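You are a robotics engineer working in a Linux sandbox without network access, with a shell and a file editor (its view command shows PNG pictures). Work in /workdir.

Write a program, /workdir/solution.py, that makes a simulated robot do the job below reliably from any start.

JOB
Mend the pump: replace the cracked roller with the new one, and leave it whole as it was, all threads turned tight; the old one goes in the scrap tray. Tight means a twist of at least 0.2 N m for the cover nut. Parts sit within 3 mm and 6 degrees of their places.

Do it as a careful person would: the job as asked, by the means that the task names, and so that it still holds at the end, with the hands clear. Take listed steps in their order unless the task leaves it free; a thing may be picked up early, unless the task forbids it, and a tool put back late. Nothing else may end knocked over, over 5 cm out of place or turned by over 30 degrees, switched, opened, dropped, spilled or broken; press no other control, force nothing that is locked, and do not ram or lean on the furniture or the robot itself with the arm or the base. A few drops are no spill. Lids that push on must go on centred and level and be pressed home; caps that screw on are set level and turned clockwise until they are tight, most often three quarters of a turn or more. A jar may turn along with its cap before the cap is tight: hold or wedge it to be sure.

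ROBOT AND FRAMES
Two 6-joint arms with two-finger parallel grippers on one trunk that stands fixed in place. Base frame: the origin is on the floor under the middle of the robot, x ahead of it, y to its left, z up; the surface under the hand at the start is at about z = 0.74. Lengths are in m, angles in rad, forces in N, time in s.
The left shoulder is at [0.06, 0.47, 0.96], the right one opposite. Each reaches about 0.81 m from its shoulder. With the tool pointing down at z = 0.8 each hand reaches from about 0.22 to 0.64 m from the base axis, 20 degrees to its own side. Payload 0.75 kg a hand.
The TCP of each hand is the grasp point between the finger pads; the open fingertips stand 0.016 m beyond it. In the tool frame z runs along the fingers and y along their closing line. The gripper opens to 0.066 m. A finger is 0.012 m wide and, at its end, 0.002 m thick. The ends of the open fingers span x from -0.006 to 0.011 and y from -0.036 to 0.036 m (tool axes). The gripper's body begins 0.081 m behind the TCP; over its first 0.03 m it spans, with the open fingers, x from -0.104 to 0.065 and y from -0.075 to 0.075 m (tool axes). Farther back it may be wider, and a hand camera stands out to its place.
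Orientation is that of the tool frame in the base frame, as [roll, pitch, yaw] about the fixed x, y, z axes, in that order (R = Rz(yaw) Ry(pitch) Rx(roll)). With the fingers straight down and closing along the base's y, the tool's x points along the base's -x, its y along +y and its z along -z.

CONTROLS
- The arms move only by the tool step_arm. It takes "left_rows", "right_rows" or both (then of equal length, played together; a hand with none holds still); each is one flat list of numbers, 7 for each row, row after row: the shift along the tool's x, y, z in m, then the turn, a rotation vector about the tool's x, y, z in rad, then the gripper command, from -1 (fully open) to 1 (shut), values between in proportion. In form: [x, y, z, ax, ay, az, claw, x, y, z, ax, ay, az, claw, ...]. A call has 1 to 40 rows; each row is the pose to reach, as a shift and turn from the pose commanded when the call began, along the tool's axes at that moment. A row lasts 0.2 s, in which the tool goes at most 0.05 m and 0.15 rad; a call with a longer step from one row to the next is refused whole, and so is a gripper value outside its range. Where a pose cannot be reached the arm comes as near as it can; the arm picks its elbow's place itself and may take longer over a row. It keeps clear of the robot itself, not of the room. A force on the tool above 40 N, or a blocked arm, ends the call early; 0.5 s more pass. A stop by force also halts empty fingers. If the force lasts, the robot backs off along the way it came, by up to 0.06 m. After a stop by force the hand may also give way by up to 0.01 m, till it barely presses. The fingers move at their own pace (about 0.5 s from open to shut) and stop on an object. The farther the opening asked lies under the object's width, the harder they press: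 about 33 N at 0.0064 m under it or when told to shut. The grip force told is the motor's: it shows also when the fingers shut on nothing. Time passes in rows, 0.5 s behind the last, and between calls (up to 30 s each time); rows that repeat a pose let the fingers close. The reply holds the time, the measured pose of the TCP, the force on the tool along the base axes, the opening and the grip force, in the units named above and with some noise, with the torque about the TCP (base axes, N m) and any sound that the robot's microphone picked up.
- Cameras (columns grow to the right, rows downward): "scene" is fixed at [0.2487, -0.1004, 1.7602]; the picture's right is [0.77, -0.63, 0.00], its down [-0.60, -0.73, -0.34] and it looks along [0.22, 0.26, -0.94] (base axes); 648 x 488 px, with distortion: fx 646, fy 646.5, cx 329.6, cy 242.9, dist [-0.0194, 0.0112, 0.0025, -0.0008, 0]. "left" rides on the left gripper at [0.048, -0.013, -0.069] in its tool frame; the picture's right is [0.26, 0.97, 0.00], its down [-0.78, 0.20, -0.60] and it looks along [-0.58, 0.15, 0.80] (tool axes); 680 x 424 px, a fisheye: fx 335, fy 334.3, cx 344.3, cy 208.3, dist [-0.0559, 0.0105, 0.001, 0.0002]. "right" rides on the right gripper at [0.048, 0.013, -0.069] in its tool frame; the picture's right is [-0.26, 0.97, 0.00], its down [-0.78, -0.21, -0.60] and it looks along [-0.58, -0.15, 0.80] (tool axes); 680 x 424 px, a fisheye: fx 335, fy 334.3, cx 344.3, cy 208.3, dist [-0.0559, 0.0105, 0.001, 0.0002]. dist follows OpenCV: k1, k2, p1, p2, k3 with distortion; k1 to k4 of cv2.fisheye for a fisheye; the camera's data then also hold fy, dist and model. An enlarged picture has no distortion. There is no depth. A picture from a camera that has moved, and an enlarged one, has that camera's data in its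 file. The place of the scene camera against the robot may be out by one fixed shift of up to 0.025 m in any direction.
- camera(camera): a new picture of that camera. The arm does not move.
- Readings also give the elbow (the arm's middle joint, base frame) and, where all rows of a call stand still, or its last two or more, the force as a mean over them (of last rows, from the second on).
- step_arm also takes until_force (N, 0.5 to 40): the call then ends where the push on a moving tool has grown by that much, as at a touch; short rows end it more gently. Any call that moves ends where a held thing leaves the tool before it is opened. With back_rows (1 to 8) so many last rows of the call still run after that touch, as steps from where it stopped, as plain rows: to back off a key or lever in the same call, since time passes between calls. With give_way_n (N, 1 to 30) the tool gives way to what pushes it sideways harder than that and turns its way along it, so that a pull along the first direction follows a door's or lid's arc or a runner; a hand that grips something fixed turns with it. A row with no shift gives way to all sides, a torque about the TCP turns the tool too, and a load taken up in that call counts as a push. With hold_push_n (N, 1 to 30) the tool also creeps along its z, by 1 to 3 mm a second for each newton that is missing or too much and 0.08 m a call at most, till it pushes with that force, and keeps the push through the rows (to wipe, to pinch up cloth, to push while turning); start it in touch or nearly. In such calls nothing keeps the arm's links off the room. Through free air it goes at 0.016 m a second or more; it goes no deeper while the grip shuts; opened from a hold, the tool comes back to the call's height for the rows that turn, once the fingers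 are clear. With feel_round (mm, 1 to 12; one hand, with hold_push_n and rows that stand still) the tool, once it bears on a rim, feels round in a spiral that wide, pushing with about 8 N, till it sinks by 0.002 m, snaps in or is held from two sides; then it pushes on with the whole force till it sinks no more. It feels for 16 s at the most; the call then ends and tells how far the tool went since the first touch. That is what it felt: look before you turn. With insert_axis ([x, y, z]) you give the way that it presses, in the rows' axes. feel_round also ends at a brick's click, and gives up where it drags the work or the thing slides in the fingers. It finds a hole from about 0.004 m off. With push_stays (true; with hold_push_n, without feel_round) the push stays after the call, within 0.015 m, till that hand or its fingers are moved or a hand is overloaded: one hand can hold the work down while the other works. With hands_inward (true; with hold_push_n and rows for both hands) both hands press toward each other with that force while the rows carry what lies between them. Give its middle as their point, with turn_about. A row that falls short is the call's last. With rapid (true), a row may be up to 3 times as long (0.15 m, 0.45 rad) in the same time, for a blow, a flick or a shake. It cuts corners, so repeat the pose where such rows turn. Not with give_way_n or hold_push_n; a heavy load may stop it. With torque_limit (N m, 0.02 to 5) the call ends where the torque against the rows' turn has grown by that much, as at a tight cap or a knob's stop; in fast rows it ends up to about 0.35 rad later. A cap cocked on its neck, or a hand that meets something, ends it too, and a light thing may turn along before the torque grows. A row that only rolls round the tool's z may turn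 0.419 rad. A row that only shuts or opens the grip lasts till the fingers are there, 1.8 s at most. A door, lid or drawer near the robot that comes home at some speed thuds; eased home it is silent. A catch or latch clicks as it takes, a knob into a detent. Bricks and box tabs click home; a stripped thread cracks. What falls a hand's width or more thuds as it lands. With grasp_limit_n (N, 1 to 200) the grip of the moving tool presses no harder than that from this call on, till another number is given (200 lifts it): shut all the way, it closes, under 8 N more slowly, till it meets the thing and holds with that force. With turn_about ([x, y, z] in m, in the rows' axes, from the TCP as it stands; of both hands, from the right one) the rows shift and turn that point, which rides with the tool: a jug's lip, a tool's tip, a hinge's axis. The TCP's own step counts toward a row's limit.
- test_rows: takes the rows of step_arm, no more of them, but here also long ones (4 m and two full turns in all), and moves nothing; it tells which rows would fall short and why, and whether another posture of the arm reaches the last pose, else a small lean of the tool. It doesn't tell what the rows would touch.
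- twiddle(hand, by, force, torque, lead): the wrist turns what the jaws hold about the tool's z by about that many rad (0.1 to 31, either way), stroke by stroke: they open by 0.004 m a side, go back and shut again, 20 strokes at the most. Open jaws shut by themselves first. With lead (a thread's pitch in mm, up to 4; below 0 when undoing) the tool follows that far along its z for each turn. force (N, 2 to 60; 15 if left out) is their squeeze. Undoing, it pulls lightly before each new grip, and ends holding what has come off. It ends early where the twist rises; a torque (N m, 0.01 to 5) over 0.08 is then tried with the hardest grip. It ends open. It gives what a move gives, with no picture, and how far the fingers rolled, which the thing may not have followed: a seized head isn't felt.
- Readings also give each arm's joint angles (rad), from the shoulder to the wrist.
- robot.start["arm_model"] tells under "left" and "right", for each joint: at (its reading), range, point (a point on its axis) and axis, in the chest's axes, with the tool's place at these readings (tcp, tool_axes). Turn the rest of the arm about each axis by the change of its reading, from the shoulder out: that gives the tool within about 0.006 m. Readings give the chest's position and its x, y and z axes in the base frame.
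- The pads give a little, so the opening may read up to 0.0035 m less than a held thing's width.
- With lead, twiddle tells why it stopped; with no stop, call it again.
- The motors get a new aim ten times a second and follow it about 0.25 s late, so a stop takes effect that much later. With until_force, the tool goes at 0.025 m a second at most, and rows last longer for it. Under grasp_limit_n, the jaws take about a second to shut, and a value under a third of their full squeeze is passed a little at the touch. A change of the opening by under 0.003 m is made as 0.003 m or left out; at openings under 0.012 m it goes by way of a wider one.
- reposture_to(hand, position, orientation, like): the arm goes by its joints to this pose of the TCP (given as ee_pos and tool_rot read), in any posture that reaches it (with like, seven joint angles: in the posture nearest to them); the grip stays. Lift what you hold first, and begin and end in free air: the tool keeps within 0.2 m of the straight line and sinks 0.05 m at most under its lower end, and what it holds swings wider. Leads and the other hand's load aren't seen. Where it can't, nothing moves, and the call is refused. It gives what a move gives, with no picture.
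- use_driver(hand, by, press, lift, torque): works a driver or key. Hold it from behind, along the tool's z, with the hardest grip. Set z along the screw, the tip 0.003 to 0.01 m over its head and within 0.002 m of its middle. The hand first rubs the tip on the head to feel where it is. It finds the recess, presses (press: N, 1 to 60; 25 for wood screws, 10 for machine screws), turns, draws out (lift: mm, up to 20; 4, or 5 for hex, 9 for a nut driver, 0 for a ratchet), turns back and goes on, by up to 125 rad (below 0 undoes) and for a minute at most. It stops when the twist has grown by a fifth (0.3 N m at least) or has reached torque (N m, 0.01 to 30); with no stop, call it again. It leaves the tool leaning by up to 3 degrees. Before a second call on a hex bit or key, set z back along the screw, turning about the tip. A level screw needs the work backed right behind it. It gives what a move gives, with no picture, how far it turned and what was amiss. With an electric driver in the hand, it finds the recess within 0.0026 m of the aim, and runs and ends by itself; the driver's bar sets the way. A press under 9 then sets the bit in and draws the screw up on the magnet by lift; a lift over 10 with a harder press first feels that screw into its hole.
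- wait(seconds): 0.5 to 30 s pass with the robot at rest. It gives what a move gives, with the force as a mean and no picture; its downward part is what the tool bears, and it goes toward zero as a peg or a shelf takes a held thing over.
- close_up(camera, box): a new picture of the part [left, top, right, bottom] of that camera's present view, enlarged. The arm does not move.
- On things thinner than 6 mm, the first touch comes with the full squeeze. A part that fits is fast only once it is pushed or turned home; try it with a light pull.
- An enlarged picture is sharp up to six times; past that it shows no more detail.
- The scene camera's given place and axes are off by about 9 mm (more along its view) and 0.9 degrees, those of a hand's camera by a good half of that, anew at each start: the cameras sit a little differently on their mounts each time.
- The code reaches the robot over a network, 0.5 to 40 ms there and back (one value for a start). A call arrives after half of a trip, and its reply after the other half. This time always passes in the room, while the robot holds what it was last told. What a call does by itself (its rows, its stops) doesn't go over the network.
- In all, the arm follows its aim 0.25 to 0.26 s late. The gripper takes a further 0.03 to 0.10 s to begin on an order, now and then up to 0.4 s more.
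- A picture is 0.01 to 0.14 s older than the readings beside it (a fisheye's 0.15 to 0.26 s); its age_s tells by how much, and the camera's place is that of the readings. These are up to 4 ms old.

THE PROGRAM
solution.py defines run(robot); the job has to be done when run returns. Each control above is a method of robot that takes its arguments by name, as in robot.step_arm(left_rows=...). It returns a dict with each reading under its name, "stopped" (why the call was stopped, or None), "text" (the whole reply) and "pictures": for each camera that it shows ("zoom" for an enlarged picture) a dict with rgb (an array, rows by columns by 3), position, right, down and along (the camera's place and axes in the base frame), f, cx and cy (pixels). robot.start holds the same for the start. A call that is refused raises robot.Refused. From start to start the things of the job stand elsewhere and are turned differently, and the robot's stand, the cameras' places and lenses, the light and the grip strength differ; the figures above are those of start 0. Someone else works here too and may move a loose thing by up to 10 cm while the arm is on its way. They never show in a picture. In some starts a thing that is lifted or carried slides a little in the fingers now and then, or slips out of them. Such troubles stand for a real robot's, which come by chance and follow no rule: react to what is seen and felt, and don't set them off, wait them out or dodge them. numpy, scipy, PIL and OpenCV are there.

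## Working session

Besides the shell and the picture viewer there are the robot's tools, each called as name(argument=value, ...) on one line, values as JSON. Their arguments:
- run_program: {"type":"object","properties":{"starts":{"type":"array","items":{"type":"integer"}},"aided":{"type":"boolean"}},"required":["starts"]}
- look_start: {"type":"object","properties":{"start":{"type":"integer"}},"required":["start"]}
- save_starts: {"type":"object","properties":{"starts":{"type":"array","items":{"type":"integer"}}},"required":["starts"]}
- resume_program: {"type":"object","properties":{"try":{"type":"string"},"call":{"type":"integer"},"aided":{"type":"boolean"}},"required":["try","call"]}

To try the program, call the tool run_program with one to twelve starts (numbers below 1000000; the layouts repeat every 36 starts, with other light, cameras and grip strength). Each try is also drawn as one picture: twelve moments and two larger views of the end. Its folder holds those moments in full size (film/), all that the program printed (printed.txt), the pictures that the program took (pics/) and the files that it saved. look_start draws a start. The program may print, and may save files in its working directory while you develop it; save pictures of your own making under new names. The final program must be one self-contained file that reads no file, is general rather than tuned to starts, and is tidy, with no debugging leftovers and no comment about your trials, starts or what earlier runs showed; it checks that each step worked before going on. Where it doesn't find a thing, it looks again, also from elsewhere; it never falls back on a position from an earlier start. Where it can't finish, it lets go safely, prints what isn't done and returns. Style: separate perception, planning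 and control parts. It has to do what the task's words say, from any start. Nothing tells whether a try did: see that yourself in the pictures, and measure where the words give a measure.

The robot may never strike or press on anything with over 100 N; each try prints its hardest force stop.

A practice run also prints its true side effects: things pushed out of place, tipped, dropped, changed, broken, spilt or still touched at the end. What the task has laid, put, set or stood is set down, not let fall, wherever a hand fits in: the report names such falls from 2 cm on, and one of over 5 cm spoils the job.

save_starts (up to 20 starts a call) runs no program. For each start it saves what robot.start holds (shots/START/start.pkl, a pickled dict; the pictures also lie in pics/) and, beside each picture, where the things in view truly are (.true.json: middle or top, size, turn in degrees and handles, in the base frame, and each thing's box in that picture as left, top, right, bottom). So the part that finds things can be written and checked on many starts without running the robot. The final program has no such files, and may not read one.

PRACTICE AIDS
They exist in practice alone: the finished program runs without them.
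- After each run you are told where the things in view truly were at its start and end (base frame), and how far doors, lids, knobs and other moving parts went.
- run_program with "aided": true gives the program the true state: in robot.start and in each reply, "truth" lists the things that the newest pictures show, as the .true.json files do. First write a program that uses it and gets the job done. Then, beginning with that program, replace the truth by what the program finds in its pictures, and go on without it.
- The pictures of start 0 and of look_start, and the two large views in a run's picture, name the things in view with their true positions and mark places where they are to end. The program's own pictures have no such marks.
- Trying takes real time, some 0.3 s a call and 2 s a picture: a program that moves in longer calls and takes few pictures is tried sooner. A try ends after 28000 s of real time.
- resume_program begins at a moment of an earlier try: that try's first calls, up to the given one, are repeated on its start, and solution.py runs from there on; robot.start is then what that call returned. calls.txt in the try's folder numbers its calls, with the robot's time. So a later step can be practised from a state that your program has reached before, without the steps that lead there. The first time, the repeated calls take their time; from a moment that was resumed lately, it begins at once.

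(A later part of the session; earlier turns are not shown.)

```bash
cd /workdir && cat src/e_scene.py
```

```text
# ============================================================================ perception: what lies where

PUMP, BENCH = "pump", "bench"
LANDMARKS = (NUT, CAP)
PADS = np.array([0.0, 0.0, 9 * MM])
PLAINLY = 0.72


class Mishap(Exception):
    """A step did not go as planned."""


@dataclass(eq=False)
class Part:
    """A loose thing, with its pose in the frame of its bearer: the pump, the bench, an arm or None (unknown).

    seat is its place in the pump and entry the height at which it meets its pin or stud on the way
    there. Once it has been lost it is unsure which way up it rests, and its ground may be off the board.
    """
    name: str
    kind: Kind
    seat: Pose = None
    entry: float = 0.0
    bearer: object = None
    pose: Pose = None
    unsure: bool = False
    ground: float = 0.0

    def __post_init__(self):
        self.standing = self.kind

    @property
    def fallen(self):
        return self.kind is not self.standing

    @property
    def attitudes(self):
        return (self.standing, *self.standing.fallen)

    @property
    def lost(self):
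        return self.bearer is None and self.pose is not None

    def square_up(self):
        """The fingers centre a held thing between them, and turn one with flat sides in line with them."""
        turn = wrap(self.pose.inverse().yaw - self.kind.heading, math.pi) if self.kind.flat_sided else 0.0
        self.pose = self.pose.shifted(self.pose.p * (0, -1, 0)) @ Pose().spun(turn)

    def fitted(self):
        self.kind, self.bearer, self.pose = self.standing, PUMP, self.seat
        return self


def spot(x, y, z):
    return Pose(np.array([x, y, z]) * MM)


def rounds(doubt, view, point):
    """Search ranges for a fit, from wide enough for this doubt down to two pixels."""
    pixels = 3 * math.sqrt(np.linalg.eigvalsh(doubt[:3, :3]).max()) * view.focal[0] / norm(point - view.pose.p)
    first = float(np.clip(pixels, 8, 22))
    return (first, *np.geomspace(first, 2, 4 + int(first / 6)), 2)


class Scene:
    """What is known of the pump, its parts and the bare board. The see_ methods read the newest picture."""

    def __init__(self, robot, calibration):
        self.robot, self.calibration = robot, calibration
        self.arm = self.view = self.pump = None
        self.pump_shift = np.zeros(3)
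        self.floor = np.zeros(GRID.shape[:2], np.float32)
        self.nuts = [Part(f"{name} cover nut", NUT, spot(side * STUD_X, 0, 100), STUD_TOP * MM).fitted()
                     for name, side in (("left", -1), ("right", 1))]
        self.cover = Part("cover", COVER, spot(0, 0, 95), STUD_TOP * MM).fitted()
        self.cap = Part("shaft cap", CAP, spot(0, 0, 133), SHAFT_TOP * MM).fitted()
        self.plate = Part("roller plate", PLATE, spot(0, 0, 112), SHAFT_TOP * MM).fitted()
        self.spare = Part("new roller", ROLLER, entry=PIN_TOP * MM)
        self.cracked = Part("cracked roller", CRACKED_ROLLER, entry=PIN_TOP * MM)
        self.tray = Part("scrap tray", TRAY)
        self.parts = [*self.nuts, self.cover, self.cap, self.plate, self.spare, self.cracked, self.tray]

    @property
    def level(self):
        return self.calibration.pump().p[2]

    @property
    def pump_height(self):
        """The top of the pump, with any lost part taken to be in it."""
        return max([SHAFT_TOP * MM] + [(part.seat if part.lost else part.pose).p[2] + part.kind.height * MM
                                       for part in self.parts if part.bearer == PUMP or part.lost and part.seat])

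    def frame(self, bearer):
        return self.pump if bearer == PUMP else Pose() if bearer == BENCH else bearer.pose

    def pose_of(self, part):
        return self.frame(part.bearer) @ part.pose

    def put(self, part, bearer, pose):
        part.bearer, part.pose = bearer, self.frame(bearer).inverse() @ pose

    def held_by(self, arm):
        return next((part for part in self.parts if part.bearer is arm), None)

    def pump_solids(self, but=None):
        """The drive and what sits in it; the parts that have play only hide things."""
        return DRIVE.solids + [replace(prism.moved(*part.pose.p / MM), weight=prism.weight * (part.kind in LANDMARKS))
                               for part in self.parts for prism in part.kind.prisms
                               if part.bearer == PUMP and part is not but]

    def loose_bodies(self, bearers, but=None):
        return [Body(part.kind.solids, self.pose_of(part)) for part in self.parts
                if part.bearer in bearers and part is not but]

    def fingers(self):
        return Body(finger_hulls(self.arm.opening), self.arm.pose)

    def hiders(self, but=None):
        pump = [Body(self.pump_solids(but), self.pump)] if self.pump else []
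        return [self.fingers(), *pump, *self.loose_bodies((BENCH, self.arm), but)]

    def see_mount(self, arm, earlier):
        """Find how the camera sits on the hand; tells how well the fingertips showed.

        They show best against the lightest background of this picture and the earlier ones, which it joins.
        """
        picture = self.robot.close_up(camera=arm.side, box=[180, 40, 510, 370])["pictures"]["zoom"]
        earlier.append(picture["rgb"])
        view = View({**picture, "rgb": np.max(earlier, axis=0)}, arm.read_pose.inverse() @ camera_pose(picture))
        return fit_mount(view, arm.opening)

    def look(self, arm, aside=None):
        """Take a picture and tell whether the pump shows in it. aside is a part whose place in it is in doubt."""
        picture = self.robot.camera(camera=arm.side)["pictures"][arm.side]
        self.arm, self.view = arm, View(picture, self.calibration.camera(arm.side, arm.q))
        seen = self.see_pump(aside)
        if self.pump:
            votes = Chart(self.view, self.level, self.hiders()).layer("board", 0)
            near = np.linalg.norm(GRID - self.view.pose.p[:2], axis=2) < 1.3 * (self.view.pose.p[2] - self.level)
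            self.floor = np.where(near & (np.abs(votes) > 0.5), votes, self.floor)
        return seen

    def see_pump(self, aside):
        """Fit the pump where it stood; if it is not there, wherever its colours show."""
        calibration = self.calibration
        state, doubt = calibration.state, calibration.doubt
        for shift, turn, pose in self.pump_guesses():
            calibration.doubt_pump(shift, turn, pose)
            if self.fit_pump(aside, 200 if pose else 60):
                return True
            calibration.state, calibration.doubt = state, doubt
        return False

    def pump_guesses(self):
        if self.pump:
            yield 0.7 * MM, 0.5 * DEG, None
            yield 5 * MM, 3 * DEG, None
        yaw = self.pump.yaw if self.pump else -math.pi / 2
        chart = Chart(self.view, self.level, [self.fingers(), *self.loose_bodies((self.arm,))])
        for score, pose in chart.match(DRIVE, count=2):
            if score > 0.25:
                yield 15 * MM, 6 * DEG, Pose(pose.p, rot_z(yaw + wrap(pose.yaw - yaw, math.pi)))

    def fit_pump(self, aside, least):
        arm, view, guess = self.arm, self.view, self.calibration.pump()
        pivot = guess((0, 0, 0.1))
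        slopes, doubt = self.calibration.expectation(arm.side, arm.q, pivot)
        others = [self.fingers(), *self.loose_bodies((BENCH, arm))]
        if aside and aside.bearer == PUMP:
            others.append(Body(aside.kind.solids, guess @ aside.pose))
        fit = fit_body(Body(self.pump_solids(aside), guess), others, [view], doubt, pivot, rounds(doubt, view, pivot))
        if fit.share < 0.68 or fit.count < least or fit.surprise(doubt) > 35:
            return False
        self.calibration.learn(slopes, doubt, fit)
        seen = view.pose.inverse() @ fit.pose
        view.pose = self.calibration.camera(arm.side, arm.q)
        self.pump = view.pose @ seen
        return True

    def fit_part(self, part, guesses, doubt, pivot, least=0.6):
        """The fit of a part that shows near one of these bodies or, more plainly, somewhat farther off; else None."""
        hiders = self.hiders(part)
        for doubt, least in ((doubt, least), (9 * doubt, PLAINLY)):
            fit = max((fit_body(guess, hiders, [self.view], doubt, pivot, rounds(doubt, self.view, pivot))
                       for guess in guesses), key=lambda fit: fit.count)
            if fit.share > least and fit.count >= 20 and fit.surprise(doubt) < 30:
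                return fit
        return None

    def fit_resting(self, part, kind, pose, least):
        top = pose((0, 0, kind.height * MM))
        slack = 1.5 * MM + 0.015 * norm(top - self.view.pose.p)
        doubt = spread(np.array([slack, slack, 1.2 * MM]), np.array([0.3, 0.3, 4]) * DEG)
        turnable = kind is PLATE or kind.flat_sided and kind is not part.standing
        turns = np.arange(-5, 5) * kind.symmetry / 10 if turnable else [0]
        return self.fit_part(part, [Body(kind.solids, pose.spun(turn)) for turn in turns], doubt, top, least)

    def grounds(self):
        """Where a fallen thing may come to rest: the heights of board, pump and table, with their cells of the grid."""
        board, points = self.board(), self.pump.inverse()(cell_points(self.level).reshape(-1, 3))
        return [(0.0, board), (BOX_TOP * MM, DRIVE.solids[0].distance(points / MM).reshape(board.shape) < 0),
                (-BOARD_THICKNESS * MM, ndimage.binary_dilation(board, iterations=30) & ~board)]

    def candidates(self, part, kinds):
        """The kinds and poses of a thing that the colours of the picture suggest."""
        for height, cells in self.grounds() if part.unsure else self.grounds()[:1]:
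            chart = Chart(self.view, self.level + height, self.hiders(part))
            yield from ((kind, pose) for kind in kinds for score, pose in chart.match(kind, cells - 1.0, count=5)
                        if score > (0.4 if kind is part.standing else 0.6))

    def see_on_bench(self, part):
        """Measure the place of a thing on the bench, even if it has been moved or has fallen."""
        kinds, was = part.attitudes if part.unsure else (part.kind,), part.bearer == BENCH and part.pose
        same_place = [(kind, Pose([*was.p[:2], self.level + part.ground], rot_z(was.yaw))) for kind in kinds if was]
        for guesses, least, merit in ((same_place, 0.6, 0), (self.candidates(part, kinds), PLAINLY, 50)):
            fits = [(self.fit_resting(part, kind, pose, least), kind, pose) for kind, pose in guesses]
            fits = [entry for entry in fits if entry[0] and entry[0].merit > merit]
            if fits:
                fit, part.kind, pose = max(fits, key=lambda entry: entry[0].merit)
                turn = wrap(was.yaw - fit.pose.yaw) if was and part.kind.symmetry else 0.0
                self.put(part, BENCH, fit.pose.spun(turn and turn - wrap(turn, part.kind.symmetry)))
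                part.ground = pose.p[2] - self.level
                return True
        return False

    def see_scrap(self):
        """Whether the cracked roller's brown shows in the tray."""
        brown = Chart(self.view, self.level, [self.fingers()]).layer("brown", 22) > 0.3
        inside = TRAY.solids[0].distance(self.tray.pose.inverse()(cell_points(self.level)[brown]) / MM) < 0
        if inside.sum() * CELL ** 2 > (12 * MM) ** 2:
            self.cracked.bearer = self.tray
        return self.cracked.bearer is self.tray

    def see_loose(self, part):
        return self.see_on_bench(part) or (part is self.cracked and self.see_scrap())

    def see_in_hand(self, part):
        """Measure how a thing sits in the fingers."""
        part.square_up()
        tool, twist = self.arm.pose, 0.05 if part.kind.flat_sided else 1.2
        doubt = spread(np.array([1.5, 0.5, 1.5]) * MM, np.array([0.7, 2, twist]) * DEG, tool.R)
        fit = self.fit_part(part, [Body(part.kind.solids, self.pose_of(part))], doubt, tool(PADS))
        if fit:
            self.put(part, self.arm, fit.pose)
        return bool(fit)

    def see_on_pump(self, part):
        """How far a part lies from its seat, along the pump's axes; None if it does not show there."""
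        pose = self.pose_of(part)
        doubt = spread(np.array([0.8, 0.8, 2.5]) * MM, np.array([0.7, 0.7, 2]) * DEG)
        fit = self.fit_part(part, [Body(part.kind.solids, pose)], doubt, pose((0, 0, part.kind.height * MM)))
        return fit and self.pump.inverse()(fit.pose.p) - part.seat.p

    def see_rollers(self):
        """Find how the rotor stands and which of its rollers is the worn, brown one."""
        chart = Chart(self.view, self.level, [self.fingers()])
        face = np.column_stack([circle(7.5, 12), np.full(12, 112)])

        def likeness(turn):
            return np.mean([chart.vote(tint, self.pump((face + (*pin, 0)) * MM @ rot_z(turn).T))
                            for tint, pin in zip(("brown", "light", "light"), PINS)])

        turn = max(np.arange(-180, 180, 3) * DEG, key=likeness)
        if likeness(turn) < 0.4:
            return False
        kinds = (CRACKED_ROLLER, ROLLER, ROLLER)
        rotor = [solid.moved(*pin, 82) for kind, pin in zip(kinds, PINS) for solid in kind.solids]
        fit = fit_body(Body(rotor, self.pump @ Pose().spun(turn)), [self.fingers(), Body(DRIVE.solids, self.pump)],
                       [self.view], spread(0.5 * MM, np.array([0.1, 0.1, 6]) * DEG), self.pump((0, 0, 0.112)),
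                       (12, 8, 5, 3, 2, 2))
        if fit.share < 0.6:
            return False
        rotor = Pose().spun((self.pump.inverse() @ fit.pose).yaw)
        self.cracked.seat, *sound = (rotor @ spot(*pin, 82) for pin in PINS)
        self.spare.seat = self.cracked.fitted().seat
        self.parts += [Part("roller", ROLLER, seat).fitted() for seat in sound]
        self.plate.seat = self.plate.seat.spun(wrap(rotor.yaw, PLATE.symmetry))
        return True

    def board(self):
        """The cells of the grid that lie on the board."""
        bare = ndimage.binary_opening(self.floor > 0, iterations=3)
        labels, count = ndimage.label(bare)
        sizes = ndimage.sum(bare, labels, np.arange(count + 1))
        cells = np.argwhere(sizes[labels] > 0.1 * sizes.max())[:, ::-1].astype(np.int32)
        board = np.zeros(bare.shape, np.uint8)
        if len(cells):
            cv2.fillConvexPoly(board, cv2.convexHull(cells), 1)
        return board > 0
```

```bash
cd /workdir && cat src/f_plan.py src/g_arm.py
```

```text
# ============================================================================ planning

SPARE_REACH = 13 * MM
MOST_TOW, NEAR_ITS_PLACE = 75 * MM, 28 * MM
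GRIPPER_BODY, TRUNK_REACH = (0, 0, -90 * MM), 0.25
HOVER = 40 * MM
STROKE = 60 * DEG
STEEP = 38 * DEG
VIEWPOINTS = {
    "left": [(0.27, 0.17, 180), (0.42, 0.40, 90), (0.27, 0.02, 180), (0.27, 0.36, 180), (0.48, 0.22, 90),
             (0.42, 0.14, -90)],
    "right": [(0.27, -0.02, 180), (0.42, -0.12, -90), (0.27, -0.15, 180)],
}
REST = {"left": Pose((0.30, 0.42, 1.08), upright(math.pi)), "right": Pose((0.30, -0.35, 1.08), upright(math.pi))}
# From strict to lax: gap to the neighbours, room for the hand, distance from the shoulder, may overhang the board.
PARKING_DEMANDS = [(24 * MM, 8 * MM, 0.53, False), (16 * MM, 5 * MM, 0.56, False), (10 * MM, 3 * MM, 0.63, False),
                   (10 * MM, 3 * MM, 0.63, True), (5 * MM, 1 * MM, 0.63, True)]
ROTOR = Prism("steel", 29, 82, PIN_TOP)
CLUTTER_HEIGHT = 75 * MM


def clearance(points, bodies):
    """How far each point is from the nearest body, taking these as solid down to the board."""
    least = np.full(len(points), np.inf)
    for body in bodies:
        local = body.pose.inverse()(points) / MM
        for solid in body.solids:
            if isinstance(solid, Prism):
                aside, above = solid.distance(local), local[:, 2] - solid.top
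                gap = np.where((aside > 0) & (above > 0), np.hypot(aside, above), np.maximum(aside, above))
                least = np.minimum(least, gap * MM)
    return least


def at_cells(values, points):
    """The values of a map of the bench under these points."""
    cells = np.clip(np.round((points[:, :2] - GRID[0, 0]) / CELL).astype(int), 0, np.array(values.shape) - 1)
    return values[cells[:, 0], cells[:, 1]]


def grip_pose(part, pose, heading, lean=0.0):
    """The tool's pose for holding a part that stands at pose; the hand leans about its closing line."""
    tool = Pose(pose((0, 0, part.kind.grip_level * MM)), upright(heading))
    return tool.turned(tool.R[:, 1] * lean, tool(PADS))


def end_grip(kind, pose, heading):
    """The tool's pose, leaning steeply, for tipping a fallen thing so that its side along the heading goes down."""
    if kind.flat_sided:
        heading += wrap(pose.yaw + kind.heading - heading, math.pi)
    body = kind.prisms[0]
    pads = pose.p + rot_z(heading) @ (-max(4.5, 0.7 * body.half[1]), 0, body.middle + 3.5) * MM
    return Pose(pads, upright(heading) @ rot((0, STEEP, 0))) @ Pose(-PADS)


def wide_enough(part):
    return (part.kind.width + 12) * MM


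def towed(pump, nut, shift):
    """The pump's pose after one of its nuts has been moved; its other end trails like a cart's axle."""
    hitch = pump(nut.seat.p * (1, 1, 0))
    drawbar = 1.8 * (hitch - pump.p)
    return pump.turned(np.cross(drawbar, shift) * UP / (drawbar @ drawbar), hitch).shifted(shift)


class Planner:
    """Chooses poses and ways for one arm from what is known of the scene."""

    def __init__(self, arm, scene):
        self.arm, self.scene = arm, scene

    def viewpoints(self):
        return [self.within_reach(Pose((x, y, 1.05), upright((heading + turn) * DEG)))
                for turn in (0, -35) for x, y, heading in VIEWPOINTS[self.arm.side]]

    def overlook(self, part):
        """A viewpoint straight over a thing on the board."""
        place = part.pose.raised(self.scene.pump_height + 45 * MM).p
        return Pose(place, upright(self.inward(place)))

    def inward(self, point):
        """The heading from a point to the shoulder."""
        x, y, _ = self.arm.chain.shoulder - point
        return math.atan2(y, x)

    def leaning_out(self, pose, angle, about=(0, 0, 0)):
        return pose.turned(rot_z(self.inward(pose.p)) @ (0, angle, 0), pose(about))

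    def within_reach(self, pose, about=(0, 0, 0)):
        """The same place for a point of the tool, with the hand leaning as far as it must to get there."""
        poses = (self.leaning_out(pose, lean * DEG, about) for lean in np.arange(0, 45, 0.5))
        return next((pose for pose in poses if self.arm.chain.spare_reach(pose) > SPARE_REACH), pose)

    def reaches(self, pose, spare=SPARE_REACH):
        if self.arm.chain.spare_reach(pose) < spare:
            return False
        q = wrap(self.arm.joints_for(pose, self.arm.q + wrap(pose.yaw - self.arm.pose.yaw) * ROLL))
        low, high = self.arm.chain.range.T
        margin = np.array([0.1, 0.08, 0.1, 0.1, 0.1, 0.3])
        clear_of_trunk = self.arm.chain.forward(q)[0](GRIPPER_BODY)[0] > TRUNK_REACH
        return bool(clear_of_trunk and np.all((q > low + margin) & (q < high - margin)))

    def obstacles(self, but=None):
        scene = self.scene
        return [Body([*scene.pump_solids(but), ROTOR], scene.pump), *scene.loose_bodies((BENCH,), but)]

    def hand_room(self, tool, opening, obstacles, board):
        """The least gap between the hand and the things, less what the hand may be off at that point."""
        local = hand_points(opening)
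        points = tool(local)
        height = points[:, 2] - self.scene.level
        over_clutter = ~at_cells(board, points) & (local[:, 2] < -0.06)
        gaps = np.minimum(clearance(points, obstacles), np.where(over_clutter, height - CLUTTER_HEIGHT, 10 * height))
        return float(np.min(gaps - 0.04 * np.linalg.norm(local, axis=1)))

    def route(self, target):
        """Up over everything, across and straight down."""
        start, scene = self.arm.pose, self.scene
        if norm((target.p - start.p)[:2]) < 15 * MM and norm(difference(target, start)[3:]) < 12 * DEG:
            return [target]
        held = scene.held_by(self.arm)
        hang = max(18 * MM, held.pose.p[2] + 0.1 * held.kind.radius * MM) if held else 18 * MM
        level = scene.level + scene.pump_height + 22 * MM + hang
        return [self.within_reach(pose.raised(level - pose.p[2])) for pose in (start, target)
                if pose.p[2] < level] + [target]

    def upright_grip(self, part):
        pose = self.scene.pump @ (part.pose if part.bearer == PUMP else part.seat)
        heading = pose.yaw + part.kind.heading
        return grip_pose(part, pose, heading + math.pi * (abs(wrap(heading - self.inward(pose.p))) > 125 * DEG))

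    def seat_grip(self, part):
        """The tool's pose for a part in the pump."""
        return self.within_reach(self.upright_grip(part), PADS)

    def seated(self, part):
        """The pose in which the held part is to sit in the pump, turned so that the hand has its usual heading."""
        seat = self.scene.pump @ part.seat
        turn = wrap(self.upright_grip(part).yaw - (seat @ part.pose.inverse()).yaw)
        symmetry = part.kind.symmetry
        return seat.spun(round(turn / symmetry) * symmetry if symmetry else turn)

    def grasp(self, part, pose, most_lean=24 * DEG, obstacles=None, least_room=1 * MM):
        """The best way to take a thing that stands on the board at this pose, or None."""
        obstacles, board = obstacles or self.obstacles(part), self.scene.board()
        symmetry = part.kind.symmetry
        if symmetry:
            first = pose.yaw + part.kind.heading
            skews = np.arange(-28, 29, 14) * DEG if part.fallen else [0.0]
            turns = [(wrap(turn) + skew, skew) for turn in np.arange(0, 2 * math.pi - 0.01, symmetry) for skew in skews]
        else:
            first, turns = self.inward(pose.p), [(turn * DEG, 0.0) for turn in range(-150, 151, 6)]
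        leans = [lean for lean in np.arange(-24, 25, 4) * DEG if abs(lean) <= most_lean + 1e-6]
        best, least = None, np.inf
        for cost, turn, lean in sorted((0.1 * abs(turn) + abs(skew) + 5 * abs(lean), turn, lean)
                                       for turn, skew in turns for lean in leans):
            tool = grip_pose(part, pose, first + turn, lean)
            if cost < least and self.arm.chain.spare_reach(tool) > SPARE_REACH:
                room = self.hand_room(tool, wide_enough(part), obstacles, board)
                cost += 60 * max(0.0, 8 * MM - room)
                if room > least_room and cost < least and self.reaches(tool):
                    best, least = tool, cost
        return best

    def bare_places(self, part, obstacles, gap, radius, overhang=False):
        """Poses on the bare board where a thing has this gap to its neighbours, nearest to the pump first."""
        scene = self.scene
        room = ndimage.distance_transform_edt(scene.board() & (overhang | (scene.floor > 0))) * CELL
        skin = np.vstack([prism.skin()[::4] for prism in part.kind.prisms]) * (MM, MM, 0)
        support = skin * (0.55 if overhang else 1)
        places = cell_points(scene.level)[::3, ::3].reshape(-1, 3)
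        far = np.linalg.norm((places - self.arm.chain.shoulder)[:, :2], axis=1)
        places = places[(far > 0.24) & (far < radius) & (at_cells(room, places) > 20 * MM)
                        & (clearance(places, obstacles) > gap + 10 * MM)]
        heading = part.pose.inverse().yaw if part.bearer is self.arm else part.kind.heading
        yaws = scene.pump.yaw + np.arange(16) * math.pi / 8
        for place in places[np.argsort(np.linalg.norm(places - scene.pump.p, axis=1))]:
            for yaw in sorted(yaws, key=lambda yaw: abs(wrap(yaw + heading - self.inward(place))))[:12]:
                pose = Pose(place, rot_z(yaw))
                if at_cells(room, pose(support)).min() > 7 * MM and clearance(pose(skin), obstacles).min() > gap:
                    yield pose
                elif part.kind is not COVER:
                    break

    def parking(self, part, taker=None):
        """Where to set a part down so that this arm can take it again, or the other arm's planner, the taker."""
        scene, board = self.scene, self.scene.board()
        obstacles = self.obstacles(part)
        if scene.cover.bearer == PUMP and part is not scene.cover:
            obstacles.append(Body(COVER.solids, self.parking(scene.cover)))
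        grip = part.pose.inverse() if part.bearer is self.arm else grip_pose(part, Pose(), part.kind.heading)
        for gap, room, radius, overhang in PARKING_DEMANDS:
            for pose in self.bare_places(part, obstacles, gap, radius, overhang):
                tool = self.within_reach(pose @ grip) if taker else pose @ grip
                if (self.arm.chain.spare_reach(tool) > SPARE_REACH
                        and angle_between(tool.axis, (pose @ grip).axis) < 12 * DEG
                        and (not taker or taker.arm.chain.spare_reach(taker.leaning_out(pose @ grip, 15 * DEG)) > 0)
                        and self.hand_room(tool.raised(4 * MM), wide_enough(part), obstacles, board) > room
                        and self.reaches(tool) and self.leaves_way(part, pose, gap)
                        and (taker or self).grasp(part, pose, 20 * DEG if taker else 0, obstacles, room)):
                    return tool @ grip.inverse()
        raise Mishap(f"there is no room to set down the {part.name}")

    def leaves_way(self, part, pose, gap):
        """Whether the new roller can still be taken with a part set down here."""
        spare, body = self.scene.spare, Body(part.kind.solids, pose)
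        if spare.bearer != BENCH or part is spare:
            return True
        if clearance(spare.pose.p[None], [body])[0] > (35 + 0.5 * part.kind.height) * MM:
            return True
        return gap < 12 * MM and bool(self.grasp(spare, spare.pose, 12 * DEG, [*self.obstacles(spare), body], 4 * MM))

    def turning_place(self, part):
        """The tool's pose for laying a held part where the hand can take it again leaning steeply."""
        obstacles, board = self.obstacles(part), self.scene.board()
        for pose in self.bare_places(part, obstacles, 20 * MM, 0.58):
            tool = pose @ part.pose.inverse()
            if all(self.hand_room(each.raised(3 * MM), wide_enough(part), obstacles, board) > 5 * MM
                   and self.reaches(each) and self.reaches(each.raised(0.18))
                   for each in (tool, end_grip(part.kind, pose, tool.yaw))):
                return tool
        raise Mishap(f"there is no room to stand up the {part.name}")

    def scrap_pose(self, part):
        """The tool's pose that has the held thing on the tray's floor, or None if that is out of reach."""
        tray, obstacles, board = self.scene.tray.pose, self.obstacles(self.scene.tray), self.scene.board()
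        grip, options = part.pose.inverse(), []
        for x, y in ((0, 0), (20, 0), (-20, 0), *mirrored((15, 10))):
            place = tray(np.array([x, y, TRAY_FLOOR]) * MM)
            for turn in np.arange(-120, 121, 30) * DEG:
                plumb = Pose(place, rot_z(self.inward(place) + turn - grip.yaw)) @ grip
                tool = self.within_reach(plumb)
                tilt = angle_between((tool @ part.pose).axis, UP)
                foot = (tool @ part.pose).p - UP * part.kind.radius * MM * math.sin(tilt)
                tool = tool.shifted((place - foot) * (0.5, 0.5, 1))
                if tilt < 32 * DEG and self.reaches(tool, SPARE_REACH / 2):
                    room = self.hand_room(tool, wide_enough(part), obstacles, board)
                    options.append((tilt + 0.05 * abs(turn) + 0.003 * math.hypot(x, y) - 40 * min(room, 8 * MM),
                                    room, tool))
        options = [option for option in options if option[1] > 1 * MM]
        return min(options, key=lambda option: option[0])[2] if options else None

    def tow(self):
        """A nut by which to draw the pump nearer and the shift; None if the hand can stand upright on the far nut.

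        The pump stays near its first place and clear of the things on the board.
        """
        scene, chain = self.scene, self.arm.chain
        (near, far), place = scene.nuts, scene.pump.p - scene.pump_shift
        if chain.spare_reach(self.upright_grip(far)) > SPARE_REACH - 7 * MM:
            return None
        room = self.hand_room(self.seat_grip(far), wide_enough(far), self.obstacles(far), scene.board())
        nut = far if room > 2 * MM else near
        way = rot_z(self.inward(scene.pose_of(nut).p))[:, 0]
        grip, rim = scene.pump.inverse() @ self.upright_grip(far), DRIVE.solids[0].skin() * (MM, MM, 0)
        things = scene.loose_bodies((BENCH,))
        gap = min(12 * MM, clearance(scene.pump(rim), things).min())
        for length in np.arange(1, MOST_TOW / MM) * MM:
            pump = towed(scene.pump, nut, length * way)
            if (chain.spare_reach(pump @ grip) > SPARE_REACH + 4 * MM or norm((pump.p - place)[:2]) > MOST_TOW
                    or clearance(pump(rim), things).min() < gap):
                break
        return (nut, length * way) if length > 5 * MM else None

    def tow_back(self):
        """The near nut and a shift of it, away from the shoulder, that undoes the towing; None if that was slight."""
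        near, shift = self.scene.nuts[0], self.scene.pump_shift
        way = rot_z(self.inward(self.scene.pose_of(near).p))[:, 0]
        return (near, -(way @ shift) * way) if way @ shift > NEAR_ITS_PLACE else None


# ============================================================================ control: one arm

FULL_OPENING = 0.066
SHUT = 0.0
SHOULDER, ROLL = np.eye(6)[[1, 5]]


class Arm:
    """Moves one hand to true poses, making up for the friction of its joints."""
    FRICTION = np.array([1.8, 12.5, 4.0, 0.8, 0.7, 1.0]) * 1e-3
    CAUTION = np.array([20.0, 20.0, 30.0, 10.0, 15.0, 40.0]) * 1e-3
    LIFT = 5.0

    def __init__(self, robot, side, calibration):
        self.robot, self.side, self.calibration = robot, side, calibration
        self.chain = calibration.chains[side]
        self.ways, self.grip = np.zeros(6), FULL_OPENING
        self.read(robot.start)
        self.aim = self.q.copy()

    def read(self, reply):
        def value(name):
            return np.array(reply[f"{self.side}_{name}"], float)

        self.reply = reply
        self.read_pose = Pose(value("ee_pos"), Rotation.from_euler("xyz", value("tool_rot")).as_matrix())
        self.q = self.chain.inverse(self.read_pose, value("joint angles")[self.chain.used])
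        self.opening, self.squeeze = float(value("gripper_width")), float(value("gripper_force"))
        self.force, self.torque = value("ft_force"), value("ft_torque")

    @property
    def pose(self):
        return self.calibration.tool(self.side, self.q)

    def joints_for(self, pose, near=None):
        """The joint readings at which the tool truly has this pose."""
        near = self.q if near is None else near
        true = self.chain.inverse(pose, near + self.calibration.joint_errors(self.side, near))
        return true - self.calibration.joint_errors(self.side, true)

    def send(self, aims, grips=None, may_stop=False, **options):
        """Play joint aims as rows and tell whether they ran to the end. After a stop the aim is where the arm rests."""
        origin = self.chain.forward(self.aim)[0].inverse()
        grips = [self.grip] * len(aims) if grips is None else grips
        rows = []
        for aim, grip in zip(aims, grips):
            step = origin @ self.chain.forward(aim)[0]
            rows += [*step.p, *rotvec(step.R), np.clip(1 - 2 * grip / FULL_OPENING, -1, 1)]
        reply = self.robot.step_arm(**{f"{self.side}_rows": [round(float(x), 6) for x in rows]}, **options)
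        self.read(reply)
        stopped = reply["stopped"] or ("out of reach" if "out of reach" in reply["text"] else None)
        self.aim, self.grip = (self.q if stopped else aims[-1]).copy(), grips[-1]
        if stopped and not may_stop:
            raise Mishap(stopped)
        return not stopped

    def line(self, target, step):
        """Joint readings along a straight line to the target, eased in and out.

        The wrist rolls the way that stays inside its range.
        """
        start, q = self.pose, self.q
        tilt = rotvec(swing(start.axis, target.axis))
        tilted = Pose(target.p, rot(tilt) @ start.R)
        roll = wrap(self.joints_for(target)[5]) - self.joints_for(tilted)[5]
        count = max(1, math.ceil(max(norm(target.p - start.p) / step, math.hypot(norm(tilt), roll) / 0.13)))
        weights = np.ones(count) if count < 3 else np.concatenate([[0.5], np.ones(count - 1), [0.5]])
        path = []
        for part in np.cumsum(weights) / weights.sum():
            q = self.joints_for(Pose(start.p + part * (target.p - start.p), rot(part * tilt) @ start.R), q)
            path.append(q + part * roll * ROLL)
        return path

    def against_friction(self, path):
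        """Aims that lead each joint by its friction the way that it has to go."""
        turning_point, aims = self.q, []
        for q in path:
            ahead = (q - turning_point) * self.ways > 0
            going = ahead | (np.abs(q - turning_point) > 0.7e-3)
            self.ways = np.where(going, np.sign(q - turning_point), self.ways)
            turning_point = np.where(going, q, turning_point)
            aims.append(q + self.ways * self.FRICTION)
        return aims

    def follow(self, path, rest=1, free=True):
        """Go along a path. In free air, further rows are reckoned from where the joints have come to rest."""
        aims = self.against_friction(path)
        aims = [*self.steps_to(aims[0])[:-1], *aims, *aims[-1:] * rest]
        for first in range(0, len(aims), 40):
            self.send(aims[first:first + 40])
        if free and rest:
            self.aim = self.q + self.ways * self.FRICTION

    def steps_to(self, aim):
        gap = difference(self.chain.forward(aim)[0], self.chain.forward(self.aim)[0])
        count = math.ceil(max(norm(gap[:3]) / 0.03, norm(gap[3:]) / 0.14, 1))
        return list(np.linspace(self.aim, aim, count + 1)[1:])

    def move(self, target, step=0.03, rest=2, free=True):
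        self.follow(self.line(target, step), rest, free)

    def settle(self, target, within=0.6 * MM, height=1.5 * MM, patience=4):
        """Go to a pose and correct till the readings agree with it; after some tries, less will do."""
        change = difference(target, self.pose)
        if norm(change[:3]) > 5 * MM or norm(change[3:]) > 2 * DEG:
            self.move(target, 0.012)
        scale = 1 / np.array([within, within, height, 0.8 * DEG, 0.8 * DEG, 0.8 * DEG])
        for allowed in (*np.ones(patience), *np.geomspace(1.2, 4.5, 8)):
            miss = difference(target, self.pose) * scale
            if max(norm(miss[:2]), abs(miss[2]), norm(miss[3:])) < allowed:
                return
            slopes = self.chain.forward(self.q)[1] * scale[:, None]
            change = np.linalg.solve(slopes.T @ slopes + np.diag(self.CAUTION ** -2), slopes.T @ miss)
            self.follow([self.q + 0.85 * change])
        raise Mishap("the hand does not get to its place")

    def swung(self, q, height):
        """These joint readings, with the hand so much higher by a turn of the shoulder alone."""
        return q + SHOULDER * height / self.chain.forward(q)[1][2, 1]

    def sink(self, depth):
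        """Lower the hand by the shoulder alone, so that its way does not depend on which joints stick."""
        rows = max(1, math.ceil(depth / (2.5 * MM)))
        self.follow(np.linspace(self.q, self.swung(self.q, -depth), rows + 1)[1:], free=False)

    def drag(self, shift):
        """Move a heavy thing sideways, lifting a little; the aim goes on ahead while the hand stays behind."""
        goal, ahead, way = self.pose.p + shift, self.pose, unit(shift)
        while (goal - self.pose.p) @ way > 1 * MM and norm(ahead.p - self.pose.p) < 45 * MM:
            lift = np.clip(0.25 * (self.force[2] + self.LIFT), -1.5, 3) * MM
            ahead = ahead.shifted(4 * MM * way + lift * UP)
            if not self.send(self.against_friction([self.joints_for(ahead)]), may_stop=True):
                return

    def slack(self):
        """The aim at which no joint pushes either way."""
        self.ways = np.zeros(6)
        return self.q

    def set_grip(self, opening, rows=1):
        self.send([self.aim] * rows, [opening] * rows)

    def let_go(self, opening):
        """Take the strain off, then open."""
        aims = self.steps_to(self.slack())
        self.send(aims + aims[-1:] * 3, [self.grip] * (len(aims) + 1) + [opening] * 2, may_stop=True)
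        if self.opening < opening - 3 * MM:
            self.set_grip(opening, 3)
```

```bash
cd /workdir && cat src/h_hand.py
```

```text
# ============================================================================ control: the skills of a hand

THREAD = 6 * MM
STROKES_PER_THREAD = 36
TIGHT, TIGHT_ENOUGH = 0.32, 0.235
BORNE = 15.0
NUDGES = np.vstack([np.zeros((2, 2)), circle(1.5 * MM, 4)[[0, 2, 1, 3]]])


class Hand:
    """What one hand can do. Each skill raises Mishap where it does not come off."""

    def __init__(self, arm, scene):
        self.arm, self.scene, self.plan = arm, scene, Planner(arm, scene)

    # ---- going and looking

    def travel(self, target):
        *way, last = self.plan.route(target) if self.scene.pump else [target]
        for pose in way:
            self.arm.move(pose, rest=0)
        self.arm.move(last, 0.02, rest=3)

    def rise(self, height):
        self.arm.move(self.plan.within_reach(self.arm.pose.raised(height)), 0.01)

    def rest(self):
        self.travel(REST[self.arm.side])

    def calibrate(self):
        """Find how the camera sits on the hand, against a background on which the fingertips show."""
        if self.arm.side in self.scene.calibration.mounts:
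            return
        self.arm.set_grip(FULL_OPENING)
        fits, pictures = [], []
        for pose in self.plan.viewpoints()[:6]:
            self.travel(pose)
            fits.append(self.scene.see_mount(self.arm, pictures))
            if len(fits) > 1 and fits[-1][0] > 0.94:
                break
        self.scene.calibration.mounts[self.arm.side] = max(fits[1:], key=lambda fit: fit[0])[1]

    def search(self, *things, views=1):
        """Look from one viewpoint after another till these things have been seen, and the pump so many times."""
        self.calibrate()
        missing = list(things)
        for pose in self.plan.viewpoints():
            self.travel(pose)
            views -= self.scene.look(self.arm)
            missing = [thing for thing in missing if not (self.scene.pump and self.scene.see_loose(thing))]
            if not missing and views <= 0:
                return
        raise Mishap(f"the {missing[0].name if missing else 'pump'} is not to be found")

    def find(self, part):
        """Look for a lost part and make sure of it from close by; failing that, look on its pin or stud."""
        def shows_from(pose):
            self.travel(self.plan.within_reach(pose))
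            self.scene.look(self.arm)
            part.bearer, part.unsure = None, True
            return self.scene.see_loose(part)

        self.arm.set_grip(FULL_OPENING)
        for pose in self.plan.viewpoints():
            if shows_from(pose) and (part.bearer != BENCH or shows_from(self.plan.overlook(part))):
                return
        if not part.seat:
            raise Mishap(f"the {part.name} is not to be found")
        self.over_seat(part.fitted())
        part.pose = part.seat.raised(self.offset_from_seat(part)[2])

    def look_at_pump(self, aside=None):
        if not self.scene.look(self.arm, aside):
            raise Mishap("the pump does not show")
        held = self.scene.held_by(self.arm)
        if held:
            self.check_grip(held)
            self.scene.see_in_hand(held)

    def look_at(self, thing):
        self.scene.look(self.arm)
        if not self.scene.see_on_bench(thing):
            thing.bearer = None
            raise Mishap(f"the {thing.name} is no longer where it was")

    def close_in(self, goal, look):
        """Go to a pose that depends on what is seen, till a look from there agrees with it."""
        for _ in range(4):
            target = goal()
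            self.travel(self.plan.within_reach(target))
            look()
            if norm((goal().p - target.p)[:2]) < 7 * MM:
                return
        raise Mishap("the goal keeps moving")

    def over_seat(self, part):
        self.arm.set_grip(wide_enough(part))
        self.close_in(lambda: self.plan.seat_grip(part).raised(HOVER), lambda: self.look_at_pump(part))

    # ---- taking and putting

    def check_grip(self, part):
        if abs(self.arm.opening - part.kind.width * MM) > 3 * MM:
            raise Mishap(f"the {part.name} is not in the fingers as it should be")

    def grip(self, part, goal, look):
        """Come down round a part, make sure that it is still there, and shut the fingers on it."""
        target = goal()
        self.arm.settle(target.raised(20 * MM), within=1.2 * MM, height=3 * MM)
        self.arm.settle(target)
        look()
        if norm(goal().p - target.p) > 4 * MM:
            raise Mishap(f"the {part.name} has moved")
        self.arm.settle(goal())
        self.arm.set_grip(SHUT, 3)
        if self.arm.opening < part.kind.width * MM / 2:
            part.bearer = None
        self.check_grip(part)

    def hold(self, part):
        self.scene.put(part, self.arm, self.scene.pose_of(part))
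        part.unsure, part.ground = False, 0.0
        part.square_up()

    def foot_level(self, part):
        return self.scene.pump.inverse()(self.scene.pose_of(part).p)[2]

    def take_from_pump(self, part):
        self.over_seat(part)
        self.grip(part, lambda: self.plan.seat_grip(part), lambda: self.look_at_pump(part))
        self.hold(part)
        self.draw_off(part)

    def draw_off(self, part):
        """Lift a part straight off its pin or stud."""
        start = self.arm.pose
        for _ in range(12):
            if self.foot_level(part) > part.entry + 4 * MM:
                return self.check_grip(part)
            risen = self.arm.pose.p[2] - start.p[2]
            self.arm.move(start.raised(risen + (5 if risen < 4 * MM else 10) * MM), 0.003, rest=1)
        raise Mishap(f"the {part.name} does not come off")

    def take_from_bench(self, part, choose=None):
        """Pick a part up, by the best grasp or by one chosen for its pose; tells whether the hand stood upright."""
        def goal():
            nonlocal chosen, seen, kind
            if part.kind is not kind or norm(part.pose.p - seen.p) > 6 * MM:
                chosen, seen, kind = choose(part.pose), part.pose, part.kind
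            if not chosen:
                raise Mishap(f"there is no way to get at the {part.name}")
            turn = wrap(part.pose.yaw - seen.yaw, kind.symmetry) if kind.symmetry else 0
            return chosen.turned(UP * turn, seen.p).shifted(part.pose.p - seen.p)

        chosen = seen = kind = None
        choose = choose or partial(self.plan.grasp, part)
        if not choose(part.pose):
            self.arm.set_grip(FULL_OPENING)
            self.close_in(lambda: self.plan.overlook(part), lambda: self.look_at(part))
        self.arm.set_grip(wide_enough(part))
        self.close_in(lambda: goal().raised(HOVER), lambda: self.look_at(part))
        self.grip(part, goal, lambda: self.look_at(part))
        self.hold(part)
        self.rise(25 * MM)
        self.check_grip(part)
        return angle_between(chosen.axis, -UP) < 3 * DEG

    def tip_over(self, part):
        """Turn the held, fallen part a quarter turn nearer to standing.

        It is laid down, taken again with the hand leaning steeply, and set down leaning the other way.
        """
        kind, laying = part.kind, self.plan.turning_place(part)
        self.set_down(part, laying)
        self.take_from_bench(part, partial(end_grip, kind, heading=laying.yaw))
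        middle, tool = self.scene.pose_of(part)(UP * kind.prisms[0].middle * MM), self.arm.pose
        part.kind, part.unsure = part.attitudes[part.attitudes.index(kind) - 1], True
        tipped = Pose(middle, rot(2 * STEEP * tool.R[:, 1]) @ rot_z(tool.yaw - part.kind.heading))
        self.scene.put(part, self.arm, tipped @ spot(0, 0, -part.kind.prisms[0].middle - 2.5))
        self.park(part)

    def set_down(self, part, tool):
        """Lower the held part till the ground takes it, at about this pose of the tool, and let go."""
        self.travel(self.plan.within_reach(tool.raised(22 * MM)))
        self.check_grip(part)
        self.arm.settle(tool.raised(7 * MM), within=2 * MM, height=2 * MM)
        for depth in np.arange(0, 17, 2) * MM:
            before = self.arm.pose.p[2]
            self.arm.move(tool.raised(-depth), 0.003, rest=1, free=False)
            halted = before - self.arm.pose.p[2] < 0.8 * MM and self.arm.pose.p[2] - tool.p[2] + depth > 2.5 * MM
            if halted or self.arm.force[2] > BORNE:
                break
        self.check_grip(part)
        pose = self.scene.pose_of(part)
        self.arm.let_go(wide_enough(part))
        self.scene.put(part, BENCH, Pose(pose.p, swing(pose.axis, UP) @ pose.R))
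        self.rise(HOVER)

    def park(self, part, taker=None):
        self.set_down(part, self.plan.parking(part, taker) @ part.pose.inverse())
        self.look_at(part)

    def put_in_pump(self, part, above_seat=0.0, push=6 * MM):
        """Lead the held part over its pin or stud and down to rest; push is how far the aim may lead it."""
        def tool(level, nudge=(0, 0)):
            seated = self.plan.seated(part).shifted((*nudge, level - part.seat.p[2]))
            return self.plan.within_reach(seated @ part.pose.inverse(), part.pose.p)

        rest = part.seat.p[2] + above_seat
        self.scene.look(self.arm)
        self.scene.see_in_hand(part)
        self.close_in(lambda: tool(self.scene.pump_height + 22 * MM), self.look_at_pump)
        for nudge in NUDGES:
            self.close_in(lambda: tool(part.entry + 12 * MM), self.look_at_pump)
            if self.lower(part, partial(tool, nudge=nudge), rest, push):
                break
            self.draw_off(part)
        else:
            raise Mishap(f"the {part.name} does not go on")
        self.check_grip(part)
        self.arm.let_go(wide_enough(part))
        part.bearer, part.pose = PUMP, part.seat.raised(above_seat)

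    def lower(self, part, tool, rest, push):
        """Go down in stages; tells whether the part got to rest rather than stood on something."""
        arm = self.arm
        ready = arm.swung(arm.joints_for(tool(part.entry - 1 * MM)), 5.5 * MM)
        arm.settle(self.scene.calibration.tool(arm.side, ready), within=0.5 * MM, patience=8)
        level = part.entry - 4 * MM
        arm.sink(self.foot_level(part) - level)
        if self.foot_level(part) > part.entry - 2 * MM:
            level -= 2.5 * MM
            arm.sink(self.foot_level(part) - level)
        while True:
            foot = self.foot_level(part)
            if foot - level > (push if foot < part.entry - 1.5 * MM else 5 * MM) or level < rest - push + 4 * MM:
                return abs(foot - rest) < 2.5 * MM
            level = min(max(level - 6 * MM, rest - 2.5 * MM), level - 2.5 * MM)
            arm.move(tool(level), 0.003, rest=1, free=False)

    def offset_from_seat(self, part):
        """How far a part is from its seat, seen from where the hand is or else from a little higher."""
        for _ in range(3):
            self.look_at_pump(part)
            offset = self.scene.see_on_pump(part)
            if offset is not None:
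                return offset
            self.rise(15 * MM)
        part.bearer = None
        raise Mishap(f"the {part.name} does not show in its place")

    def check_home(self, part):
        self.rise(20 * MM)
        offset = self.offset_from_seat(part)
        if norm(offset[:2]) > 2.5 * MM or abs(offset[2]) > 1.8 * MM:
            part.pose = part.seat.shifted(offset)
            raise Mishap(f"the {part.name} is not home")

    def get_clear(self):
        """After a mishap: leave a held part on its pin or stud or else on the board, and look at the pump afresh."""
        arm, held = self.arm, self.scene.held_by(self.arm)
        if held:
            arm.set_grip(SHUT, 2)
            foot = self.scene.pump.inverse()(self.scene.pose_of(held).p)
            if arm.opening < held.kind.width * MM / 2:
                held.bearer = None
            elif norm((foot - held.seat.p)[:2]) < 8 * MM and foot[2] < held.entry - 2 * MM:
                held.fitted()
        if not self.scene.held_by(arm):
            arm.let_go(max(arm.opening, 36 * MM))
        self.search()
        if self.scene.held_by(arm):
            self.park(held)

    # ---- turning the nuts

    def nut_height(self, nut):
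        nut.pose = nut.seat.raised(float(np.clip(self.offset_from_seat(nut)[2], 0, THREAD)))
        return nut.pose.p[2] - nut.seat.p[2]

    def begin_stroke(self, nut, way):
        """Open fingers round the nut, turned back by half a stroke; way is 1 to undo and -1 to do up."""
        target = self.plan.seat_grip(nut) @ Pose().spun(way * STROKE / 2)
        if norm((target.p - self.arm.pose.p)[:2]) > 3 * MM:
            self.arm.settle(target.raised(16 * MM), within=1.2 * MM, height=3 * MM)
        self.arm.settle(target, height=2 * MM, patience=3)
        return self.arm.slack()

    def spin(self, nut, way, strokes=4):
        """Turn a nut by some quick strokes of the wrist, with a light grip; the hand bears down so as not to ride up."""
        start = self.begin_stroke(nut, way) + 0.4 * self.arm.FRICTION * SHOULDER
        aims = [start + way * STROKE * third / 3 * ROLL for third in (0, 1, 2, 3, 3, 3, 2, 1, 0, 0)]
        grips = [(NUT.width - (4 if way > 0 else 2.5)) * MM] * 5 + [(NUT.width + 7) * MM] * 5
        if not self.arm.send(aims * strokes, grips * strokes, may_stop=True):
            self.arm.let_go(grips[-1])

    def unscrew(self, nut):
        """Turn a nut till it has risen by its thread and rises no more."""
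        self.over_seat(nut)
        self.arm.settle(self.plan.seat_grip(nut))
        height = self.nut_height(nut)
        for _ in range(14):
            before = height
            self.spin(nut, 1)
            self.spin(nut, 1)
            height = self.nut_height(nut)
            if height > THREAD - 1 * MM and height - before < 0.6 * MM:
                return
        raise Mishap(f"the {nut.name} does not come loose")

    def run_down(self, nut):
        """Spin a nut down to within about a turn of its seat."""
        for _ in range(12):
            left = int((self.nut_height(nut) - 1 * MM) / THREAD * STROKES_PER_THREAD)
            if left < 3:
                return
            for strokes in (min(left, 4), min(left - 4, 4)):
                if strokes > 0:
                    self.spin(nut, -1, strokes)
        raise Mishap(f"the {nut.name} does not take its thread")

    def tighten(self, nut):
        """Turn a nut stroke by stroke till it meets the cover, then slowly till it is tight.

        Where the fingers slip before the full twist, somewhat less will do if two grips have reached it.
        """
        bearing, twists = False, np.zeros(24)
        for stroke in range(len(twists)):
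            start = self.begin_stroke(nut, -1)
            idle = np.mean([self.twist_after(0) for _ in range(6)]) if bearing else 0.0
            self.arm.send([start] * 3, [SHUT] * 3)
            self.check_grip(nut)
            if bearing:
                twists[stroke] = self.wring(idle)
                bearing = twists[stroke] > 0.12
            else:
                aims = [start - STROKE * sixth / 6 * ROLL for sixth in range(1, 7)]
                bearing = not self.arm.send(aims, may_stop=True, torque_limit=0.15)
            self.arm.let_go((NUT.width + 7) * MM)
            if twists.max() > TIGHT or np.sum(twists > TIGHT_ENOUGH) > 1:
                nut.fitted()
                return
        raise Mishap(f"the {nut.name} does not get tight")

    def twist_after(self, turn):
        """Roll the wrist clockwise and tell the twist against it (N m)."""
        self.arm.send([self.arm.aim - turn * ROLL] * 3)
        return -self.arm.torque @ self.arm.read_pose.axis

    def wring(self, idle):
        """Twist the gripped nut in small steps till it is tight or the twist grows no more; tells the most twist."""
        twists, means = [], []
        for _ in range(int(STROKE / (1.5 * DEG))):
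            twists.append(self.twist_after(1.5 * DEG) - idle)
            means.append(sum(twists[-3:]) / 3)
            if means[-1] > TIGHT or max(means) > TIGHT_ENOUGH and np.argmax(means) < len(means) - 8:
                break
        return float(max(means))

    def tow_pump(self, nut, shift):
        """Draw or push the pump over the board by one of its nuts."""
        self.over_seat(nut)
        self.grip(nut, lambda: self.plan.seat_grip(nut), lambda: self.look_at_pump(nut))
        scene, start, place = self.scene, self.arm.pose, self.scene.pump.p
        self.arm.drag(shift)
        self.arm.let_go(wide_enough(nut))
        scene.pump = towed(scene.pump, nut, (self.arm.pose.p - start.p) * (1, 1, 0))
        scene.calibration.doubt_pump(4 * MM, 3 * DEG, scene.pump)
        try:
            self.rise(HOVER)
            self.look_at_pump()
        finally:
            scene.pump_shift = scene.pump_shift + (scene.pump.p - place) * (1, 1, 0)
```

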